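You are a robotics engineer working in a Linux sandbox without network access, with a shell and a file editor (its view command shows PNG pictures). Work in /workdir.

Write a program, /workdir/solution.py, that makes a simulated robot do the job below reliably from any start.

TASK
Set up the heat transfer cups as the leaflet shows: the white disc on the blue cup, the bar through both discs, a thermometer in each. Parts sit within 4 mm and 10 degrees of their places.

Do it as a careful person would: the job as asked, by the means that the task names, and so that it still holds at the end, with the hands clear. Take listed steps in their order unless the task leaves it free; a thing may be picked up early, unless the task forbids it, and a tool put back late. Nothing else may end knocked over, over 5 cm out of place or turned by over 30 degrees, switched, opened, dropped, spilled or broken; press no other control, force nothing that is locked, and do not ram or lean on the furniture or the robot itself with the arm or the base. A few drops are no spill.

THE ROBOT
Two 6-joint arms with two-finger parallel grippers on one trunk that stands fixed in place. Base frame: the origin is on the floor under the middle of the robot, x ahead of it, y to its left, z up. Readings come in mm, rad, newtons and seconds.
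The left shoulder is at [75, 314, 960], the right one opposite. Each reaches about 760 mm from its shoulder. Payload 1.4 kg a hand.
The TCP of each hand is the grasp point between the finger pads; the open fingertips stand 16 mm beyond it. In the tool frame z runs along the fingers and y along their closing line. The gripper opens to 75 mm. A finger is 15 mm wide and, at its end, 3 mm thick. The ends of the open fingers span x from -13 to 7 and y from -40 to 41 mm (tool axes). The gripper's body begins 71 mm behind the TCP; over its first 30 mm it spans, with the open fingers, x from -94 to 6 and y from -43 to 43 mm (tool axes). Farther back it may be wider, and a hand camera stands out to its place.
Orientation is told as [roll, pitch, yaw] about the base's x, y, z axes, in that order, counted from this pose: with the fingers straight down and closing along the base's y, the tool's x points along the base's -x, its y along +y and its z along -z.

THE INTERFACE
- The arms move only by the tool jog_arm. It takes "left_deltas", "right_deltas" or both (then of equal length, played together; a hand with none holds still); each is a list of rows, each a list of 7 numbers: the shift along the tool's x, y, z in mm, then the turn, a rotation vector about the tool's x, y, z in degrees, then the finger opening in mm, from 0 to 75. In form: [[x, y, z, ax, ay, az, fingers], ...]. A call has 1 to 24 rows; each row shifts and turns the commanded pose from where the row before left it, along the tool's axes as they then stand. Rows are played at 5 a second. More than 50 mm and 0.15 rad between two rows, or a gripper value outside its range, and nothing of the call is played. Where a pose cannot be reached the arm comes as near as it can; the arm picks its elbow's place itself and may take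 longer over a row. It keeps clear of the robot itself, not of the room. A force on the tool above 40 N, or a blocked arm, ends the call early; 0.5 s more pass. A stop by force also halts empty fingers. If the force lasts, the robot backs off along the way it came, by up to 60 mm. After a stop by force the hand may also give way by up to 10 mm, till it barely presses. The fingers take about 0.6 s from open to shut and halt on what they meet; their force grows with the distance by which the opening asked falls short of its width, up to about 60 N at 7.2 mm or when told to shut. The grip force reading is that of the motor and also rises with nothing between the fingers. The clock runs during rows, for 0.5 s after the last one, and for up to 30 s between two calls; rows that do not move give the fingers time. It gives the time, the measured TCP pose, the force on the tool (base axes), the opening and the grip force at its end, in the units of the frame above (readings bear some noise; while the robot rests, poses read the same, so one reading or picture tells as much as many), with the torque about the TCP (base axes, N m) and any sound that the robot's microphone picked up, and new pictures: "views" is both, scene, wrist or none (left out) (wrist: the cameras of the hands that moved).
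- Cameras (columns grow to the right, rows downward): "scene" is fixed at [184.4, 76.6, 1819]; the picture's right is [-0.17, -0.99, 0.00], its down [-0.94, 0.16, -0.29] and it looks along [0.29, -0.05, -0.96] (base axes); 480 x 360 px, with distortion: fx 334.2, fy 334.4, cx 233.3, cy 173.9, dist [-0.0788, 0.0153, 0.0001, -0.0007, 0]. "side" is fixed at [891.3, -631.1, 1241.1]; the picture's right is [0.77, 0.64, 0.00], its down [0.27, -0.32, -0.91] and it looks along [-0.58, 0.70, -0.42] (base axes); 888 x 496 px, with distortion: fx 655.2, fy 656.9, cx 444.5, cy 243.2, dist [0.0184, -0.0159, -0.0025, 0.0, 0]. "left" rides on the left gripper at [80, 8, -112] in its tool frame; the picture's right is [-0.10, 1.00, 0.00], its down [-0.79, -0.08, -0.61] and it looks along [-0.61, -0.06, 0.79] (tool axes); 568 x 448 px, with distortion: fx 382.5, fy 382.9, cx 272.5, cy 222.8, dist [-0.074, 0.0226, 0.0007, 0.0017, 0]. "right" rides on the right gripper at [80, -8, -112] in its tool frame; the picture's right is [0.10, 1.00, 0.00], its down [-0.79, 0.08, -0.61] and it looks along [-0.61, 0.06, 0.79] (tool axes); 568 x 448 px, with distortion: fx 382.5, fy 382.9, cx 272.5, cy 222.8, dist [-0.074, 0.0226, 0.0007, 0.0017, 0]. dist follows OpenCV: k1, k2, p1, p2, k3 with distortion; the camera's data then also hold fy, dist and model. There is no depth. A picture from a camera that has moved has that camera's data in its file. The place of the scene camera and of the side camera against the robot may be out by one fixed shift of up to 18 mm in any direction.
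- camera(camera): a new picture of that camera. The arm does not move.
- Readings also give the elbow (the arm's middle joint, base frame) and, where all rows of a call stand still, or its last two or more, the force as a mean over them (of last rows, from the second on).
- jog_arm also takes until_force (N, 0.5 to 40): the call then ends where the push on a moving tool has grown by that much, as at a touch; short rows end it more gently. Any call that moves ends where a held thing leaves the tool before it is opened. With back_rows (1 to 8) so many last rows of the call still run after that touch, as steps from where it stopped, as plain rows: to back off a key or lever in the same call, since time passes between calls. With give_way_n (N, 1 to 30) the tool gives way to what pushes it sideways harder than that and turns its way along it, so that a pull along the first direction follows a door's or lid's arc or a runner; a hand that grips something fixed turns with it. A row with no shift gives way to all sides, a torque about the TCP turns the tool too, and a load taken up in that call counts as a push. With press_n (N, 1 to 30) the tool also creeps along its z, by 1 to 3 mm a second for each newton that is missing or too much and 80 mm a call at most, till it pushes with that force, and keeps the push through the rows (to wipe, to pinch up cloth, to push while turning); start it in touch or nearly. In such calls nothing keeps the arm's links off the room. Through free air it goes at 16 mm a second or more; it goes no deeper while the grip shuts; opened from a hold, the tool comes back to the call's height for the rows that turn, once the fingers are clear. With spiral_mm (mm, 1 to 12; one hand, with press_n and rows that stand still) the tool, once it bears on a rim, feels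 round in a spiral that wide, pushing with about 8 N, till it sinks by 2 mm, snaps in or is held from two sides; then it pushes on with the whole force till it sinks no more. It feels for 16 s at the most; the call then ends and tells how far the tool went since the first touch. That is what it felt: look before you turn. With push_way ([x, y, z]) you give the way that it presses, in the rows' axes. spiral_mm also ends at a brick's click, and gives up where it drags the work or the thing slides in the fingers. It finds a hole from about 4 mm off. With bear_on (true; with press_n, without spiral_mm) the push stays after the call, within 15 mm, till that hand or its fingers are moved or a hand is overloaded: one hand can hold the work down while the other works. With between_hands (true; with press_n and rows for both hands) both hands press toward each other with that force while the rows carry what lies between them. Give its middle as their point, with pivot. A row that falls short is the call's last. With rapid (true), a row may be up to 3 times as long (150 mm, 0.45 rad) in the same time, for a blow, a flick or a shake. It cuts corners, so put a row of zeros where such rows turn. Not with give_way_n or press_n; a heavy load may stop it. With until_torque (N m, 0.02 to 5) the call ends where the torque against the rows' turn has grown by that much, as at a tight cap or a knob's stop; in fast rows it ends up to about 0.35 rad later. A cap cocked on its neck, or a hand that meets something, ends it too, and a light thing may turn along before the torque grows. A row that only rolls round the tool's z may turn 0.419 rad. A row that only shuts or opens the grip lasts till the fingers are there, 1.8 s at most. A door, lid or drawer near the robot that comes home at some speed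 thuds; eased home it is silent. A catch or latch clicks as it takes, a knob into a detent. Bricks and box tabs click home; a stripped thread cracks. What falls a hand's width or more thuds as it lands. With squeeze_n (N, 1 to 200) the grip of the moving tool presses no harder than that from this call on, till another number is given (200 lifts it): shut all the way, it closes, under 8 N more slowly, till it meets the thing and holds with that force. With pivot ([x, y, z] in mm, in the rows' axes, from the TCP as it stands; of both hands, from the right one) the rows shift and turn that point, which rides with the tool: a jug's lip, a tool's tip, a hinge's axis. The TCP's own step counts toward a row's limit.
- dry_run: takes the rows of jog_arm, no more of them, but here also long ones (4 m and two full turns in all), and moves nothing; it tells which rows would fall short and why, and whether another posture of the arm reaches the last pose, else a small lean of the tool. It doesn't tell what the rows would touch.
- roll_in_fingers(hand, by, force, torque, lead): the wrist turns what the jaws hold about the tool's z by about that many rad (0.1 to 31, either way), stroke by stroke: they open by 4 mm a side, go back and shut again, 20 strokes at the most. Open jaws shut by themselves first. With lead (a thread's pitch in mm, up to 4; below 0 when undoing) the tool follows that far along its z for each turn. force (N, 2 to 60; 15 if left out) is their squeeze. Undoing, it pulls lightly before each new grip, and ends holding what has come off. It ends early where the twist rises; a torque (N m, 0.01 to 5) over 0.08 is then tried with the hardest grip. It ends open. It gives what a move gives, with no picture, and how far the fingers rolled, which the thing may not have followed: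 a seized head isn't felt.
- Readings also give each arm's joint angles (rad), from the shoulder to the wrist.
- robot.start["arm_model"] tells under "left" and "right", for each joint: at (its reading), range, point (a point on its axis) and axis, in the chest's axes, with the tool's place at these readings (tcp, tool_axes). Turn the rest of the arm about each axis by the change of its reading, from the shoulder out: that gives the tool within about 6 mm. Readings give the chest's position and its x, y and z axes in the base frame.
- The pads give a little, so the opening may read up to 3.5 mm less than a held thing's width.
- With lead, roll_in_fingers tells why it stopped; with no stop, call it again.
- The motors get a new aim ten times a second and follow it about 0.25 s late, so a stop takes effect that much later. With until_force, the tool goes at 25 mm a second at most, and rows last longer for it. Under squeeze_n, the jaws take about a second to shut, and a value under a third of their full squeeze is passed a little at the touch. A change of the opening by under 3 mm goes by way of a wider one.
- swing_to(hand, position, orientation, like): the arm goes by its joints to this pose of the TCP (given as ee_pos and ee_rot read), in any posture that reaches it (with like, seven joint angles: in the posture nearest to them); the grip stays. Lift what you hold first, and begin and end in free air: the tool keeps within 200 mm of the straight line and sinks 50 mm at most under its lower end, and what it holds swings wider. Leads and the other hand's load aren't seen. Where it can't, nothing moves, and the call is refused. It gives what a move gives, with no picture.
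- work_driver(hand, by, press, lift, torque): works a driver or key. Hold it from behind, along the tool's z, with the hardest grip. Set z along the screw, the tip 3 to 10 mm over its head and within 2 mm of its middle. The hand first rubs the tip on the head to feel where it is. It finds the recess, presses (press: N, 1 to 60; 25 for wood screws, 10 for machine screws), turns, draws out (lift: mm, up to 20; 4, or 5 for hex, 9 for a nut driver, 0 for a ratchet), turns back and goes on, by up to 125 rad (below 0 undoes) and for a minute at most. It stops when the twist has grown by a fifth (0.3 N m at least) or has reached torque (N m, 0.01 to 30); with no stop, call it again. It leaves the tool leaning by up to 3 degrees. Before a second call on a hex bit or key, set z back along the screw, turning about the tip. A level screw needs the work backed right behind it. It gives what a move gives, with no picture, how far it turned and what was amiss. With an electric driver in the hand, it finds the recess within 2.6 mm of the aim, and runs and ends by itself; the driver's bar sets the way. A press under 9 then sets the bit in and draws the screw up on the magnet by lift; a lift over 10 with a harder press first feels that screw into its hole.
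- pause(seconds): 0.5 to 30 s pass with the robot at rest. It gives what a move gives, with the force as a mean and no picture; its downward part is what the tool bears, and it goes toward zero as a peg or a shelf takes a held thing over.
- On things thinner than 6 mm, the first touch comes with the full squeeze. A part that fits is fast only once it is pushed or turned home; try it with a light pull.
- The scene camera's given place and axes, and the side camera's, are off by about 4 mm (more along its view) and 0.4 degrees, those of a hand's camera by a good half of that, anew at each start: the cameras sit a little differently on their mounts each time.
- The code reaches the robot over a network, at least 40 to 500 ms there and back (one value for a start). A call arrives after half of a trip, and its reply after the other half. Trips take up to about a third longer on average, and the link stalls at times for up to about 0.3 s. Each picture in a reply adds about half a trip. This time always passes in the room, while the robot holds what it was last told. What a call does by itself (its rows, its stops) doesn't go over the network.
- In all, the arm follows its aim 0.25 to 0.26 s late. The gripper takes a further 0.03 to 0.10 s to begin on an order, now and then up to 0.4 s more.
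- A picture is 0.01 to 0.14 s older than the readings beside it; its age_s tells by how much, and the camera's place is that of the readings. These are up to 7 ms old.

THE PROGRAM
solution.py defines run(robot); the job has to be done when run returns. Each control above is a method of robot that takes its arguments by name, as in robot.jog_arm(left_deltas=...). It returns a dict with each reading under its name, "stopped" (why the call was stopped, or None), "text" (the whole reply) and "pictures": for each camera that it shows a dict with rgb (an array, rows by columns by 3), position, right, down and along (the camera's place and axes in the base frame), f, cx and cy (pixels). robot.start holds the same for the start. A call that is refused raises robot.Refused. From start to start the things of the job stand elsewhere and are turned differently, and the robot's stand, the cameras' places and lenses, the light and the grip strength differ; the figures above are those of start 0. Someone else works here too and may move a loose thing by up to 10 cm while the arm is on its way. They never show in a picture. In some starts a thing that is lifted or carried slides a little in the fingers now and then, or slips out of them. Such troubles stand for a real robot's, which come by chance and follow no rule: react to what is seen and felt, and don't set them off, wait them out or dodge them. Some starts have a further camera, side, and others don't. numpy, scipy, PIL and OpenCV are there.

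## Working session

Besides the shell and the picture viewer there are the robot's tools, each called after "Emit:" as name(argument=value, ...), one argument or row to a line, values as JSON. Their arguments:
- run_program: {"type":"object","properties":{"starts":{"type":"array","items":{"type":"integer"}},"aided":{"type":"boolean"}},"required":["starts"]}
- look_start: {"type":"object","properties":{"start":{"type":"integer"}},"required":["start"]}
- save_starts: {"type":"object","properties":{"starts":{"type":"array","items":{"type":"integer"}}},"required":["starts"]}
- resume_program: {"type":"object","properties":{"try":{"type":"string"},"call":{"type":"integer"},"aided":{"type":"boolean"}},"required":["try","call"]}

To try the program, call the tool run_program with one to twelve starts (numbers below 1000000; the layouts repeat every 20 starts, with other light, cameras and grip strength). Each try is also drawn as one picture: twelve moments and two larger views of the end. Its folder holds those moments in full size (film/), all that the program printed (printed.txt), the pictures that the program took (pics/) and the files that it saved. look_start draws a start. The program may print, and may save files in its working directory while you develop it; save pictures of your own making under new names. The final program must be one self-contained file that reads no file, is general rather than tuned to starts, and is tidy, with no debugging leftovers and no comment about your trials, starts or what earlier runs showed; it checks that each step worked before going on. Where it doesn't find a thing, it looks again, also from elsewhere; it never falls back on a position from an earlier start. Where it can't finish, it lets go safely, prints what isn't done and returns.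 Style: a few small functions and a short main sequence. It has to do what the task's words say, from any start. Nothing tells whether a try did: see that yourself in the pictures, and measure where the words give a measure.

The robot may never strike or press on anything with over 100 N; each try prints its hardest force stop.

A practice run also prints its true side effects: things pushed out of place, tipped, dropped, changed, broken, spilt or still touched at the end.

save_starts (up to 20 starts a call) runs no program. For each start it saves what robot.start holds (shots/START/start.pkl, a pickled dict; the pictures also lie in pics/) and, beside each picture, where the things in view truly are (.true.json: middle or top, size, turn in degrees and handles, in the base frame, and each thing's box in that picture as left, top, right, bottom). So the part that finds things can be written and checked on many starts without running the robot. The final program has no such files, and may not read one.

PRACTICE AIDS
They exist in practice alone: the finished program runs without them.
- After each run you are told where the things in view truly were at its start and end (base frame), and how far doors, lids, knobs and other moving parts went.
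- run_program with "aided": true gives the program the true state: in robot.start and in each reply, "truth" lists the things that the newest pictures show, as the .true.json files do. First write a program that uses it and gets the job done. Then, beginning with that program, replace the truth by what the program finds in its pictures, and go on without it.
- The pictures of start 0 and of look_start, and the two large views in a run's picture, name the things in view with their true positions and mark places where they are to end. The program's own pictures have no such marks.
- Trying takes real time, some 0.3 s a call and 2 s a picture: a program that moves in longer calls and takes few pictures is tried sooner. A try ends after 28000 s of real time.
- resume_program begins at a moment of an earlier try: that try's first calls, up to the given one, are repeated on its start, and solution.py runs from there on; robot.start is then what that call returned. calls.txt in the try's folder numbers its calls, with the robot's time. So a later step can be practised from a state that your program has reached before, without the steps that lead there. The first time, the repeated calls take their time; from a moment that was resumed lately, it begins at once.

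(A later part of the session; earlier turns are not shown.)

View /workdir/v/a.png

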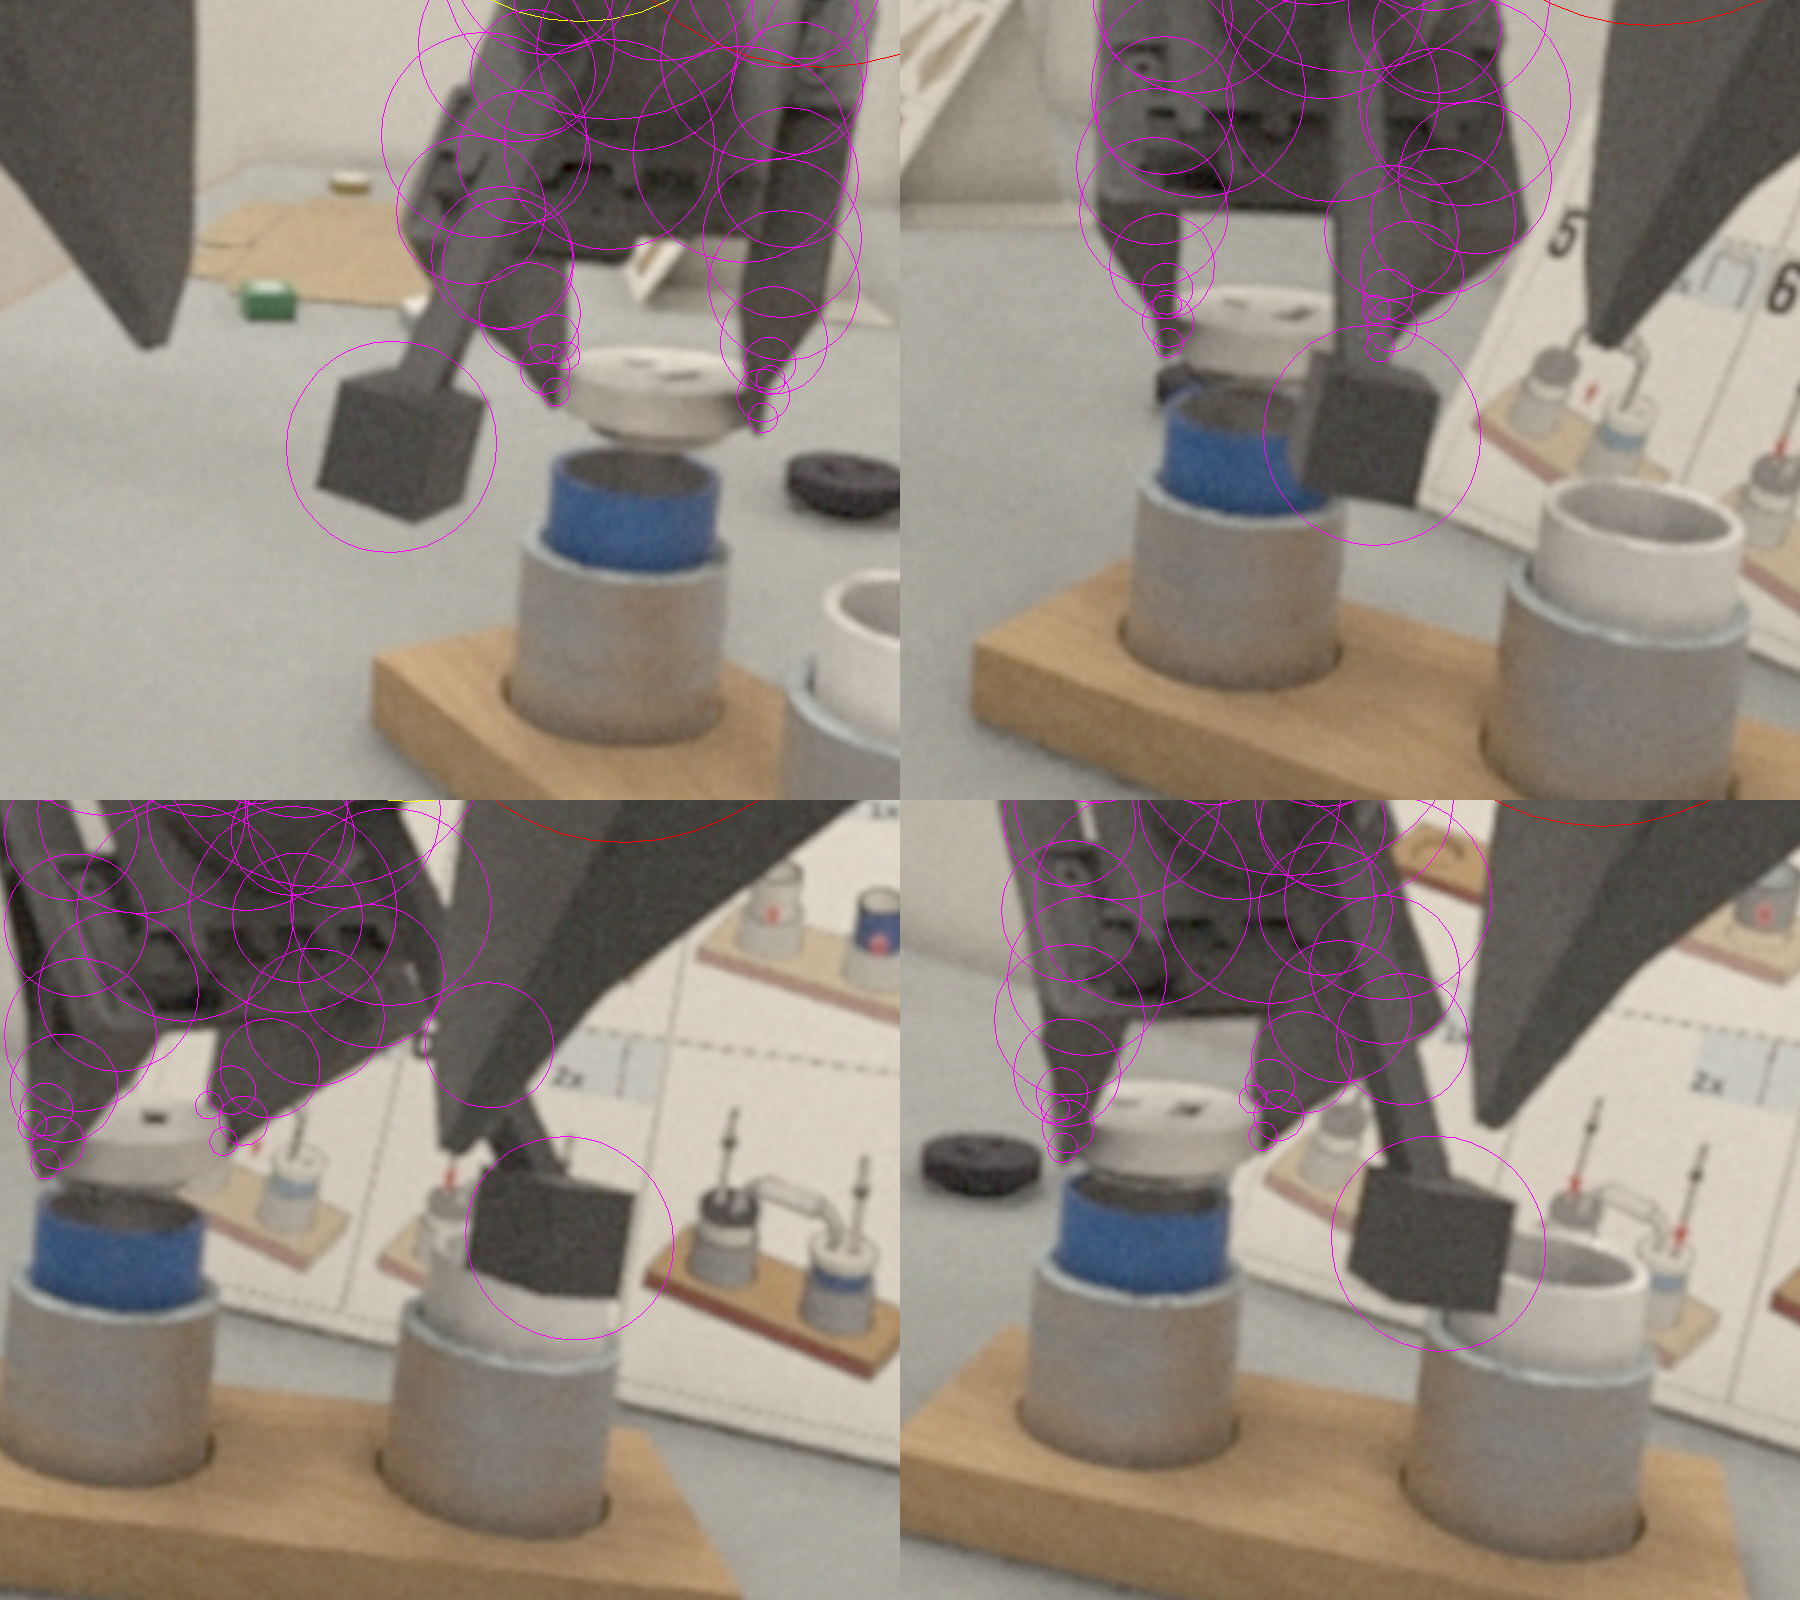

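```bash
cd /workdir && ls runs/015_start46 | grep -v -E '^(b|o|step)[0-9]'; tail -5 runs/015_start46/printed.txt | cut -c1-300; ls runs/015_start46/film | head -30; ls runs/015_start46/pics | tail -5
```

```text
calls.txt
film
film.png
log.txt
pics
printed.txt
solution.py
done
real 977 cpu 128
00_0s.png
01_39s.png
02_81s.png
03_138s.png
04_205s.png
05_292s.png
06_410s.png
07_566s.png
08_748s.png
09_922s.png
10_1087s.png
11_1208s.png
483_right.png
490_left.json
490_left.png
491_right.json
491_right.png
```

```bash
cd /workdir && cat > chk.py <<'E'
"""stdin lines: name hx hy yaw | sle sle | whc | bli(x y yaw) | blc | whi(x y yaw) | bar(x y yaw) | the the"""
import sys,numpy as np
def check(l):
    n,*v=l.split(); v=list(map(float,v)); h=np.array(v[:2]); yaw=v[2]; a=np.radians(yaw); u=np.array([np.cos(a),np.sin(a)])
    e=lambda i,d: np.linalg.norm(np.array(v[i:i+2])-h-d*u); b=lambda i,d: min(e(i,d),e(i,-d)); w=lambda x,p: (x+p/2)%p-p/2
    r=dict(s1=b(3,55),wc=e(5,-55),bd=e(7,-55),s2=b(10,55),bc=e(12,55),wd=e(14,55),bar=e(17,0),t1=b(20,65),t2=b(22,65))
    print(n,' '.join(f'{k} {x:.1f}' for k,x in r.items()),'| turn',w(v[9]-yaw,360),w(v[16]-yaw-180,360),w(v[19]-yaw,180),'| MAX %.1f'%max(r.values()))
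for l in sys.stdin:
    if l.strip(): check(l)
E
python chk.py <<'E'
40 501 102 -46 540 62 464 141 465 141 -45 464 142 540 62 540 61 131 503 101 -47 547 53 457 147
41 501 122 -40 543 85 459 158 458 159 -41 459 158 542 85 542 85 139 500 122 -41 549 78 450 165
45 457 64 80 447 9 447 8 447 8 80 466 118 466 117 466 116 -100 457 62 -100 469 126 444 -2
47 456 -38 152 504 -64 503 -64 503 -64 155 406 -12 405 -12 405 -13 -29 454 -38 -27 511 -69 395 -8
55 515 154 124 545 108 545 108 546 109 127 482 200 482 200 483 200 -57 514 154 -56 478 208 551 101
44 342 89 -147 295 58 386 118 386 117 -147 387 119 295 57 295 57 33 340 87 33 394 122 286 50
46 339 27 -15 391 12 284 42 284 42 -15 285 42 390 12 390 13 164 336 28 165 400 10 273 45
49 463 60 137 503 23 503 22 503 22 134 421 97 421 96 422 97 -42 463 60 -42 509 14 415 104
51 433 61 90 433 5 432 5 433 5 90 432 115 433 116 432 115 -91 432 59 -90 432 124 432 -5
52 387 42 85 381 -13 381 -14 380 -14 85 391 96 391 96 390 96 -94 386 40 -95 390 105 379 -25
E
```

```text
40 s1 0.9 wc 1.3 bd 2.3 s2 1.3 bc 0.9 wd 1.6 bar 2.2 t1 2.4 t2 2.1 | turn 1.0 -3.0 -1.0 | MAX 2.4
41 s1 1.7 wc 0.7 bd 1.9 s2 0.7 bc 2.0 wd 2.0 bar 1.0 t1 2.9 t2 1.7 | turn -1.0 -1.0 -1.0 | MAX 2.9
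45 s1 0.9 wc 1.9 bd 1.9 s2 0.6 bc 1.3 wd 2.2 bar 2.0 t1 2.1 t2 2.6 | turn 0.0 0.0 0.0 | MAX 2.6
47 s1 0.6 wc 1.6 bd 1.6 s2 1.4 bc 2.4 wd 2.6 bar 2.0 t1 2.4 t2 3.6 | turn 3.0 -1.0 1.0 | MAX 3.6
55 s1 0.9 wc 0.9 bd 0.6 s2 2.3 bc 2.3 wd 1.3 bar 1.0 t1 0.7 t2 1.0 | turn 3.0 -1.0 0.0 | MAX 2.3
44 s1 1.4 wc 2.3 bd 2.9 s2 1.1 bc 2.2 wd 2.2 bar 2.8 t1 3.5 t2 3.9 | turn 0.0 0.0 0.0 | MAX 3.9
46 s1 1.4 wc 2.0 bd 2.0 s2 1.2 bc 2.3 wd 2.1 bar 3.2 t1 1.8 t2 3.4 | turn 0.0 -1.0 0.0 | MAX 3.4
49 s1 0.6 wc 0.5 bd 0.5 s2 1.8 bc 2.3 wd 0.9 bar 0.0 t1 2.3 t2 0.6 | turn -3.0 1.0 1.0 | MAX 2.3
51 s1 1.0 wc 1.4 bd 1.0 s2 1.4 bc 0.0 wd 1.4 bar 2.2 t1 2.2 t2 1.4 | turn 0.0 -1.0 0.0 | MAX 2.2
52 s1 1.2 wc 1.7 bd 2.5 s2 1.1 bc 1.1 wd 2.0 bar 2.2 t1 3.2 t2 3.2 | turn 0.0 1.0 0.0 | MAX 3.2
```

```bash
cd /workdir && python - <<'E'
import numpy as np
L='''40 501 102 -46 540 62 464 141 465 141 -45 464 142 540 62 540 61 131 503 101 -47 547 53 457 147
41 501 122 -40 543 85 459 158 458 159 -41 459 158 542 85 542 85 139 500 122 -41 549 78 450 165
45 457 64 80 447 9 447 8 447 8 80 466 118 466 117 466 116 -100 457 62 -100 469 126 444 -2
47 456 -38 152 504 -64 503 -64 503 -64 155 406 -12 405 -12 405 -13 -29 454 -38 -27 511 -69 395 -8
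55 515 154 124 545 108 545 108 546 109 127 482 200 482 200 483 200 -57 514 154 -56 478 208 551 101
44 342 89 -147 295 58 386 118 386 117 -147 387 119 295 57 295 57 33 340 87 33 394 122 286 50
46 339 27 -15 391 12 284 42 284 42 -15 285 42 390 12 390 13 164 336 28 165 400 10 273 45
49 463 60 137 503 23 503 22 503 22 134 421 97 421 96 422 97 -42 463 60 -42 509 14 415 104
51 433 61 90 433 5 432 5 433 5 90 432 115 433 116 432 115 -91 432 59 -90 432 124 432 -5
52 387 42 85 381 -13 381 -14 380 -14 85 391 96 391 96 390 96 -94 386 40 -95 390 105 379 -25'''
np.set_printoptions(precision=1,suppress=True)
for l in L.split('\n'):
    v=np.array(l.split(),float)[1:]; h=v[:2]; a=np.radians(v[2]); R=np.array([[np.cos(a),np.sin(a)],[-np.sin(a),np.cos(a)]])
    m=lambda i,j:(v[i:i+2]+v[j:j+2])/2-h
    print(l[:2],'base',m(3,10),m(5,12),m(7,14),m(17,17),m(20,22),' holder',R@m(3,10),R@m(7,14),R@m(20,22))
E
grep -A14 'hover' runs/015_start46/log.txt | grep -E 'lower|PLACED' | tail -24 | cut -c1-110
```

```text
40 base [1. 0.] [ 1.  -0.5] [ 1.5 -1. ] [ 2. -1.] [ 1. -2.]  holder [0.7 0.7] [1.8 0.4] [ 2.1 -0.7]
41 base [ 0.  -0.5] [-0.5 -0.5] [-1.  0.] [-1.  0.] [-1.5 -0.5]  holder [ 0.3 -0.4] [-0.8 -0.6] [-0.8 -1.3]
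45 base [-0.5 -0.5] [-0.5 -1.5] [-0.5 -2. ] [ 0. -2.] [-0.5 -2. ]  holder [-0.6  0.4] [-2.1  0.1] [-2.1  0.1]
47 base [-1.  0.] [-2.  0.] [-2.  -0.5] [-2.  0.] [-3.  -0.5]  holder [0.9 0.5] [1.5 1.4] [2.4 1.8]
55 base [-1.5  0. ] [-1.5  0. ] [-0.5  0.5] [-1.  0.] [-0.5  0.5]  holder [0.8 1.2] [0.7 0.1] [0.7 0.1]
44 base [-1.  -0.5] [-1.5 -1.5] [-1.5 -2. ] [-2. -2.] [-2. -3.]  holder [ 1.1 -0.1] [2.3 0.9] [3.3 1.4]
46 base [-1.  0.] [-2.  0.] [-2.   0.5] [-3.  1.] [-2.5  0.5]  holder [-1.  -0.3] [-2.1 -0. ] [-2.5 -0.2]
49 base [-1.  0.] [-1. -1.] [-0.5 -0.5] [0. 0.] [-1. -1.]  holder [0.7 0.7] [0.  0.7] [0.  1.4]
51 base [-0.5 -1. ] [-0.5 -0.5] [-0.5 -1. ] [-1. -2.] [-1.  -1.5]  holder [-1.   0.5] [-1.   0.5] [-1.5  1. ]
52 base [-1.  -0.5] [-1. -1.] [-2. -1.] [-1. -2.] [-2.5 -2. ]  holder [-0.6  1. ] [-1.2  1.9] [-2.2  2.3]
    lower 2.0 xyz [-1.   0.2  1.5] rot [-0.  -0.  -0.1] F [-0.1  0.4  0.2]
    lower -2.0 xyz [-1.7 -0.2 -0. ] rot [-0.   0.2 -0.2] F [-0.1  0.2  2.9]
PLACED bar xyz [-0.1  0.4 -0.1] rot [ 0.3 -0.2  0.4] at [329.5  38.7 759.6]
    lower 82.6 xyz [-1.7 -0.9 80.9] rot [-0.  -0.7 -0.1] F [-0.6 -1.4  0.1]
    lower 77.4 xyz [-2.9 -1.7 75.6] rot [-0.1  0.  -0. ] F [-0.6 -1.  -0.5]
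    lower 63.6 xyz [-0.5 -1.8 62.7] rot [-0.1  0.3  0. ] F [0.1 0.7 1.2]
    lower 50.7 xyz [-0.1 -0.4 50. ] rot [ 0.   0.3 -0. ] F [1.8 2.7 1.4]
    lower 38.0 xyz [-0.8 -0.8 36.5] rot [ 0.2  0.2 -0.1] F [ 3.   2.6 -0.3]
    lower 24.5 xyz [-0.7  0.6 23.9] rot [ 0.1 -0.1  0.1] F [2.9 1.9 0.8]
    lower 11.6 xyz [ 0.6 -0.5 12.7] rot [-0.1 -0.2  0.1] F [-0.1 -0.1  1.1]
    lower 3.0 xyz [-0.3  0.3  3.1] rot [ 0.2 -0.   0.1] F [-0.2 -0.2  0.2]
    lower -0.5 xyz [-1.5 -0.  -0. ] rot [ 0.   0.2 -0.2] F [-0.3 -0.6  2.6]
PLACED thermometer xyz [-0.3 -1.4  0.4] rot [-0.5  0.3 -0.1] at [392.  20. 760.]
    lower 83.6 xyz [-0.1  0.6 84.7] rot [-0.4 -0.6  0. ] F [ 0.6 -0.2  1.6]
    lower 80.1 xyz [-1.7 -2.5 79.3] rot [-0.4  0.3  0.1] F [ 0.1  0.  -0.1]
    lower 75.8 xyz [-2.3 -3.5 75.1] rot [-0.3  0.9  0. ] F [ 0.1 -0.2  1.1]
    lower 63.1 xyz [-0.9 -1.7 63. ] rot [-0.2  0.4 -0. ] F [1.9 3.  0.9]
    lower 51.0 xyz [-0.7 -0.8 51.9] rot [-0.1  0.2  0. ] F [0.5 2.2 0.1]
    lower 39.0 xyz [-0.6 -0.4 38.7] rot [-0.1  0.1  0. ] F [1.4 2.4 1.3]
    lower 26.7 xyz [-1.   0.1 24.4] rot [ 0.  -0.   0.1] F [-0.3  0.7  1.1]
    lower 12.0 xyz [-1.1  1.7 12.9] rot [ 0.4 -0.1  0. ] F [0.7 0.1 1.3]
    lower 3.0 xyz [-1.2  2.1  4.7] rot [ 0.1 -0.1  0.2] F [1.2 0.2 0.8]
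    lower -0.5 xyz [ 0.6 -0.6  0.6] rot [-0.1  0.1  0.3] F [-0.9 -0.6  2.3]
PLACED thermometer xyz [ 0.1 -0.   0.6] rot [-0.6 -0.1  0.7] at [265.7  52.4 760.3]
```

```bash
cd /workdir && ls && wc -l src/*.py && cat build.sh res.sh sm.sh ed.py && cat src/a_geom.py src/b_shapes.py src/c_parts.py
```

```text
__pycache__
armv.py
bak
build.sh
calib.py
chk.py
core.py
dat.py
dbg.py
devrun.py
ed.py
ex.py
final.py
kin.py
model.py
mont.py
off.py
pics
plan1.py
plan2.py
plan3.py
res.sh
rl.py
runs
shots
sm.sh
solution.py
src
st1.py
st2.py
start0
t1.py
t10.py
t11.py
t12.py
t13.py
t14.py
t2.py
t3.out
t3.py
t4.py
t5.py
t6.py
t7.py
t8.py
t9.py
tr.py
v
  154 src/a_geom.py
  125 src/b_shapes.py
   37 src/c_parts.py
  135 src/d_vision.py
  249 src/e_world.py
  126 src/f_survey.py
   95 src/g_room.py
  115 src/h_arm.py
  203 src/i_look.py
   99 src/j_plan.py
  258 src/k_hands.py
   27 src/m_main.py
 1623 total
#!/bin/sh
cd /workdir; cat src/[a-y]_*.py > core.py; printf '\n\ndef dev(*a): pass\n' >> core.py
cat src/[a-y]_*.py | grep -v '^ *dev(' > final.py
#!/bin/sh
# res.sh RUN STEP [UNTIL]
cat > /workdir/solution.py <<F
import sys
sys.path.insert(0,'/workdir')
import devrun
def run(robot): devrun.run(robot,${1:+resume='/workdir/runs/$1/step$2.pkl',}until=${3:-99})
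F
[ -n "$1" ] && grep "STEP $2" /workdir/runs/$1/log.txt; date
#!/bin/sh
# summary of troubles in runs
for d in /workdir/runs/$1*; do echo "## $(basename $d)"; grep -E 'TROUBLE|TEXT|missing|RELAY|Error' $d/log.txt | sed 's/ c[0-9]* / /' | cut -c1-${2:-200} | uniq -c | head -${3:-14}; done
def sub(f,a,b,c=1):
    f=f if '/' in f or f.endswith('.py') else __import__('glob').glob(f'/workdir/src/{f}_*.py')[0]
    s=open(f).read(); assert a in s,(f,a); open(f,'w').write(s.replace(a,b,c))
"""Sets up the heat transfer cups as the leaflet shows, guided by the hand cameras."""
import cv2
import numpy as np
from scipy.linalg import block_diag
from scipy.spatial import ConvexHull
from scipy.spatial.transform import Rotation

X, Y, Z = np.eye(3)
DEG = np.pi / 180
TABLE = 740.0
SIDES = ("left", "right")


class Trouble(Exception):
    """A step did not work out."""


# ---------------------------------------------------------------- poses

def rot(vector):
    return Rotation.from_rotvec(vector).as_matrix()


def rotvec(matrix):
    return Rotation.from_matrix(matrix[..., :3, :3]).as_rotvec()


def pose(turn=np.eye(3), place=(0, 0, 0)):
    """4x4 pose(s) from rotation matrices and positions; both broadcast."""
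    place = np.asarray(place, float)
    out = np.zeros(np.broadcast_shapes(turn.shape[:-2], place.shape[:-1]) + (4, 4))
    out[..., :3, :3], out[..., :3, 3], out[..., 3, 3] = turn, place, 1
    return out


def about(axis, angle):
    angle = np.asarray(angle, float)
    return rot(angle.reshape(-1, 1) * axis).reshape(angle.shape + (3, 3))


def upright(x, y, z, yaw=0.0):
    return pose(about(Z, yaw), np.stack(np.broadcast_arrays(x, y, z), -1))


def shifted(frame, shift):
    return pose(place=shift) @ frame


def inv(frame):
    return np.linalg.inv(frame)


def apply(frame, points):
    return points @ np.swapaxes(frame[..., :3, :3], -1, -2) + frame[..., None, :3, 3]


def unit(vector):
    return vector / np.maximum(np.linalg.norm(vector, axis=-1, keepdims=True), 1e-9)


def wrap(angle):
    return (angle + np.pi) % (2 * np.pi) - np.pi


def yaw_of(frame):
    return np.arctan2(frame[1, 0], frame[0, 0])


def tilt_of(frame):
    return np.arccos(np.clip(frame[2, 2], -1, 1))


def twisted(frame, twist):
    return frame @ pose(rot(twist[3:]), twist[:3])


def adjoint(frame):
    """Carries a twist (shift, turn) given in the frame into the frame's parent."""
    turn, lever = frame[:3, :3], np.cross(frame[:3, 3], frame[:3, :3].T).T
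    return np.block([[turn, lever], [np.zeros((3, 3)), turn]])


def between(start, end, count):
    """Evenly spaced poses after start, up to end."""
    shares = np.arange(1, count + 1)[:, None] / count
    return pose(start[:3, :3] @ rot(shares * rotvec(inv(start) @ end)), start[:3, 3] + shares * (end - start)[:3, 3])


def spread(shift, turn):
    """Standard deviations of a twist from mm and degrees, each one number or three."""
    return np.r_[np.ones(3) * shift, np.ones(3) * turn * DEG]


# ---------------------------------------------------------------- the arms

BASES = {"left": np.array([60.0, 300, 960]), "right": np.array([60.0, -300, 960])}
LIMITS = np.array([[-2.5, 2.5], [-1.536, 2.059], [0.28, 3.054], [-1.536, 1.536],
                   [-1.536, 1.536], [-2.059, 2.059]])
SHOULDER, UPPER, FORE, WRIST, PALM = 20.0, 264.0, np.array([245.0, 0, 60]), 74.0, np.array([44.0, 0, 166.3])
FINGERS_DOWN = np.diag([-1.0, 1, -1])


def links(side, q):
    """Poses of the six joints' links and of the tool."""
    q = np.moveaxis(np.asarray(q), -1, 0)
    steps = [pose(about(Z, q[0]), BASES[side]), pose(about(Y, q[1]), SHOULDER * X),
             pose(about(Y, q[2] - np.pi / 2), UPPER * Z), pose(about(Y, q[3]), FORE),
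             pose(about(Z, q[4]), WRIST * X), pose(about(Y, np.pi / 2) @ about(Z, q[5])), pose(place=PALM)]
    for i in range(1, 7):
        steps[i] = steps[i - 1] @ steps[i]
    return steps


def forward(side, q):
    return links(side, q)[-1]


def joint_twists(side, q):
    """The base-frame twist that each joint causes, as columns."""
    return np.array([adjoint(link)[:, axis] for link, axis in zip(links(side, q), (5, 4, 4, 4, 5, 5))]).T


def inverse(side, tool):
    """Joint angles for tool pose(s); NaN where the arm is too short."""
    x, y, z = (tool[..., :3, i] for i in range(3))
    wrist = tool[..., :3, 3] - PALM[0] * x - PALM[2] * z - BASES[side]
    heading = np.arctan2(wrist[..., 1], wrist[..., 0])
    c, s = np.cos(heading), np.sin(heading)
    dip = wrap(np.arctan2(-z[..., 2], z[..., 0] * c + z[..., 1] * s) - np.pi / 2) + np.pi / 2
    out = np.hypot(wrist[..., 0], wrist[..., 1]) - SHOULDER - WRIST * np.cos(dip)
    up, fore = wrist[..., 2] + WRIST * np.sin(dip), np.linalg.norm(FORE)
    cosine = (out ** 2 + up ** 2 - UPPER ** 2 - fore ** 2) / (2 * UPPER * fore)
    bend = np.where(cosine < 1, np.arccos(np.clip(cosine, -1, 1)), np.nan)
    shoulder = np.arctan2(out, up) - np.arctan2(fore * np.sin(bend), UPPER + fore * np.cos(bend))
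    elbow = bend + np.arctan2(FORE[2], FORE[0])
    under = -np.stack([np.sin(dip) * c, np.sin(dip) * s, np.cos(dip)], -1)
    swing = np.arcsin(np.clip(z[..., 1] * c - z[..., 0] * s, -1, 1))
    roll = np.arctan2(-(under * y).sum(-1), (under * x).sum(-1))
    return np.stack([heading, shoulder, elbow, dip + np.pi / 2 - shoulder - elbow, swing, roll], -1)


def read_joints(reply, side):
    turn = Rotation.from_euler("xyz", reply[side + "_ee_rot"]).as_matrix()
    return inverse(side, pose(turn @ FINGERS_DOWN, reply[side + "_ee_pos"]))


def slack(q):
    """How far the joints are from their nearest limit (negative when out of reach)."""
    return np.nan_to_num(np.minimum(q - LIMITS[:, 0], LIMITS[:, 1] - q), nan=-1.0).min(-1)


def hand_turn(yaw, pitch, roll=0.0):
    """The tool's axes: from fingers down, leaning forward by pitch and sideways by roll."""
    return about(Z, yaw) @ about(X, roll) @ about(Y, -np.asarray(pitch)) @ FINGERS_DOWN


# ---------------------------------------------------------------- shapes

# How an edge looks from outside to inside: weights of brightness and of red minus blue.
ANY, LIGHT, DARK, WOOD, BLUE = (0, 0), (1, 0), (-1, 0), (0, 1), (0, -1)
FACETS = 18


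def convex(corners):
    """Face planes (n, d) of a convex solid, repeated to a common number."""
    planes = np.unique(ConvexHull(corners).equations.round(5), axis=0)
    return np.resize(planes, (FACETS, 4))


def edge_rows(points, along, inward, look):
    return np.hstack([np.broadcast_to(a, (len(points), n))
                      for a, n in ((points, 3), (along, 3), (inward, 3), (look, 2))])


def moved_edges(frame, edges):
    return np.hstack([apply(frame, edges[:, :3]), edges[:, 3:6] @ frame[:3, :3].T, edges[:, 6:9] @ frame[:3, :3].T, edges[:, 9:]])


def line(start, end, step):
    count = max(2, int(np.linalg.norm(end - start) / step))
    return start + np.outer((np.arange(count) + 0.5) / count, end - start)


def circle(axis, radius, step):
    """Unit vectors all round an axis."""
    angle = np.linspace(0, 2 * np.pi, max(12, int(2 * np.pi * radius / step)), endpoint=False)
    first = unit(np.cross(axis, Y))
    return np.outer(np.cos(angle), first) + np.outer(np.sin(angle), np.cross(axis, first))


def corner_edges(points, cap, wall, eye, looks):
    """Edges where a cap and a wall meet; looks: of the cap's outline, the wall's and the crease."""
    sight = eye - points
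    cap, wall = np.broadcast_to(cap, points.shape), np.broadcast_to(wall, points.shape)
    sees_cap, sees_wall = (sight * cap).sum(1) > 0, (sight * wall).sum(1) > 0
    cases = (sees_cap & ~sees_wall, -wall), (sees_wall & ~sees_cap, -cap), (sees_cap & sees_wall, -wall)
    return [edge_rows(points, np.cross(cap, wall), inward, look)[seen]
            for (seen, inward), look in zip(cases, looks) if look is not None]


class Tube:
    """A solid cylinder from start to end; caps: the looks of its two rims, which are rounded by bevel."""

    def __init__(self, start, end, radius, look=None, caps=((), ()), bevel=0.0):
        self.start, self.end, self.radius = np.array(start, float), np.array(end, float), radius
        self.axis, self.look, self.caps, self.bevel = unit(self.end - self.start), look, caps, bevel
        rim = (radius - bevel) * circle(self.axis, 16.5, 2 * np.pi)
        self.corners = np.vstack([self.start + rim, self.end + rim])

    def edges(self, eye, step):
        radial, rows = circle(self.axis, self.radius, step), []
        for centre, cap, looks in zip((self.start, self.end), (-self.axis, self.axis), self.caps):
            rows += corner_edges(centre + self.radius * radial - self.bevel * (radial + cap), cap, radial, eye, looks)
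        away = eye - self.start - self.axis * ((eye - self.start) @ self.axis)
        graze = np.arccos(min(1.0, self.radius / np.linalg.norm(away)))
        for sign in (1, -1) if self.look is not None else ():
            out = rot(sign * graze * self.axis) @ unit(away)
            rows.append(edge_rows(line(self.start, self.end, step) + self.radius * out, self.axis, -out, self.look))
        return rows


class Box:
    """A solid box between two corners; caps: its ends that have edges; crease: the look of the top against the walls."""

    def __init__(self, low, high, look=None, crease=None, caps=(Z, -Z)):
        self.centre, self.half = np.add(low, high) / 2, np.subtract(high, low) / 2
        self.look, self.crease, self.caps = look, crease, caps
        self.corners = self.centre + self.half * (2 * np.indices((2, 2, 2)).reshape(3, -1)[::-1].T - 1)

    def edges(self, eye, step):
        rows = []
        for cap, wall in [(c, w) for c in self.caps for w in (X, -X, Y, -Y)] + [(c, w) for c in (X, -X) for w in (Y, -Y)]:
            middle, half = self.centre + self.half * (cap + wall), self.half * np.cross(cap, wall)
            looks = self.look, self.look, self.crease if cap[2] > 0 else None
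            rows += corner_edges(line(middle - half, middle + half, step), cap, wall, eye, looks)
        return rows


class Mouth:
    """A round (size: radius) or oblong (size: half sides) opening in a top face, with a chamfer."""
    corners = None

    def __init__(self, centre, size, chamfer, look=DARK):
        self.centre, self.size, self.chamfer, self.look = np.array(centre, float), size, chamfer, look

    def edges(self, eye, step):
        if eye[2] < self.centre[2] + 0.25 * np.linalg.norm(eye - self.centre):
            return []
        if np.isscalar(self.size):
            outs = circle(Z, self.size, step / 2 if self.size < 10 else step)
            points = self.centre + self.size * outs
        else:
            half = np.r_[self.size, 0]
            sides = [(line(-half * along, half * along, step / 2) + half * out, out) for out, along in ((X, Y), (-X, Y), (Y, X), (-Y, X))]
            points, outs = self.centre + np.vstack([p for p, _ in sides]), np.vstack([0 * p + out for p, out in sides])
        seeming = np.minimum(((eye - points) * outs).sum(1, keepdims=True) / (eye - points)[:, 2:], 1)
        return [edge_rows(points + self.chamfer * seeming * outs, np.cross(Z, outs), -outs, self.look)]


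class Placed:
    """A shape under an affine map."""

    def __init__(self, shape, matrix):
        self.shape, self.matrix, self.corners = shape, matrix, apply(matrix, shape.corners)

    def edges(self, eye, step):
        return [moved_edges(self.matrix, rows) for rows in self.shape.edges(apply(inv(self.matrix), eye[None])[0], step)]


class Sheet:
    """A leaning sheet with these four corners; the room beneath it counts as solid."""

    def __init__(self, outline, look):
        self.outline, self.look = np.array(outline, float), look
        self.corners = np.vstack([self.outline, self.outline * (1, 1, 0)])

    def edges(self, eye, step):
        return [edge_rows(line(start, end, step), unit(end - start), unit(self.outline.mean(0) - (start + end) / 2), self.look)
                for start, end in zip(self.outline, np.roll(self.outline, 1, axis=0))]


# ---------------------------------------------------------------- the kit, each thing from the middle of its foot

WELLS = np.array([(-55, 0, 24), (55, 0, 24)])
SLOT, HOLE = np.array([9, 0, 19]), np.array([-10, 0, 19])
LEG, BLOCK_HOLE, RACK_FLOOR, CUP_FLOOR = 46, 32, 8, 82.6


def disc_shape(look, crease):
    return [Tube(7.85 * Z, 19 * Z, 28.9, look, ((None, look), (look, None, crease)), 0.15),
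            Tube(1.3 * Z, 7.85 * Z, 19.7, None, ((None, ANY), ())), Mouth(SLOT, (3.2, 8.75), 0.7), Mouth(HOLE, 3.8, 0.7)]


def bar_shape():
    bend = Box((18.5, -8, -3.5), (23.5, 8, 3.5), ANY, caps=())
    side = [Box((LEG - 2.5, -8, 0), (LEG + 2.5, 8, 97.7), ANY, caps=(-Z,))]
    side += [Placed(bend, pose(about(Y, -angle * DEG), (LEG - 21, 0, 97.7))) for angle in (10, 30, 50)]
    wrapping = Tube(-30 * X, 30 * X, 13.3, ANY, ((ANY, ANY), (ANY, ANY)), 0.8)
    return ([Placed(piece, upright(0, 0, 0, yaw)) for piece in side for yaw in (0, np.pi)]
            + [Placed(wrapping, pose(np.diag([1, 1, 0.74]), 118.7 * Z))])


SHAPES = {
    "holder": [Box((-110, -48.15, 2.7), (110, 48.15, 24), WOOD, LIGHT)] + [Mouth(well, 30.75, 2) for well in WELLS],
    "sleeve": [Tube(0 * Z, 60 * Z, 30.05, ANY, ((None, ANY), (ANY, None, LIGHT))), Mouth(60 * Z, 25.6, 0)],
    "white cup": [Tube(0 * Z, 75 * Z, 24.6, LIGHT, ((None, LIGHT), (ANY, None, ANY)), 0.15), Mouth(75 * Z, 21.1, 0.8)],
    "blue cup": [Tube(0 * Z, 75 * Z, 24.6, BLUE, ((None, BLUE), (BLUE,)), 0.15), Mouth(75 * Z, 22.2, 0, WOOD)],
    "white disc": disc_shape(LIGHT, LIGHT),
    "black disc": disc_shape(DARK, None),
    "bar": bar_shape(),
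    "thermometer": [Tube(10 * Z, 199 * Z, 3.65, ANY, ((), (ANY, ANY))), Tube(0 * Z, 10 * Z, 2.5, WOOD, ((WOOD, WOOD), ())),
                    Tube(151 * Z, 161 * Z, 7.3, DARK, ((DARK, DARK), (DARK, DARK)))],
    "stand": [Box((-62, -28, 0), (62, 28, 29.6), WOOD, LIGHT)],
    "block": [Box((-28, -55, 0), (28, 55, 44.7), WOOD, LIGHT)],
    "leaflet": [Sheet([(-210, -96, 2), (210, -96, 2), (210, 94, 265), (-210, 94, 265)], LIGHT)],
}
```

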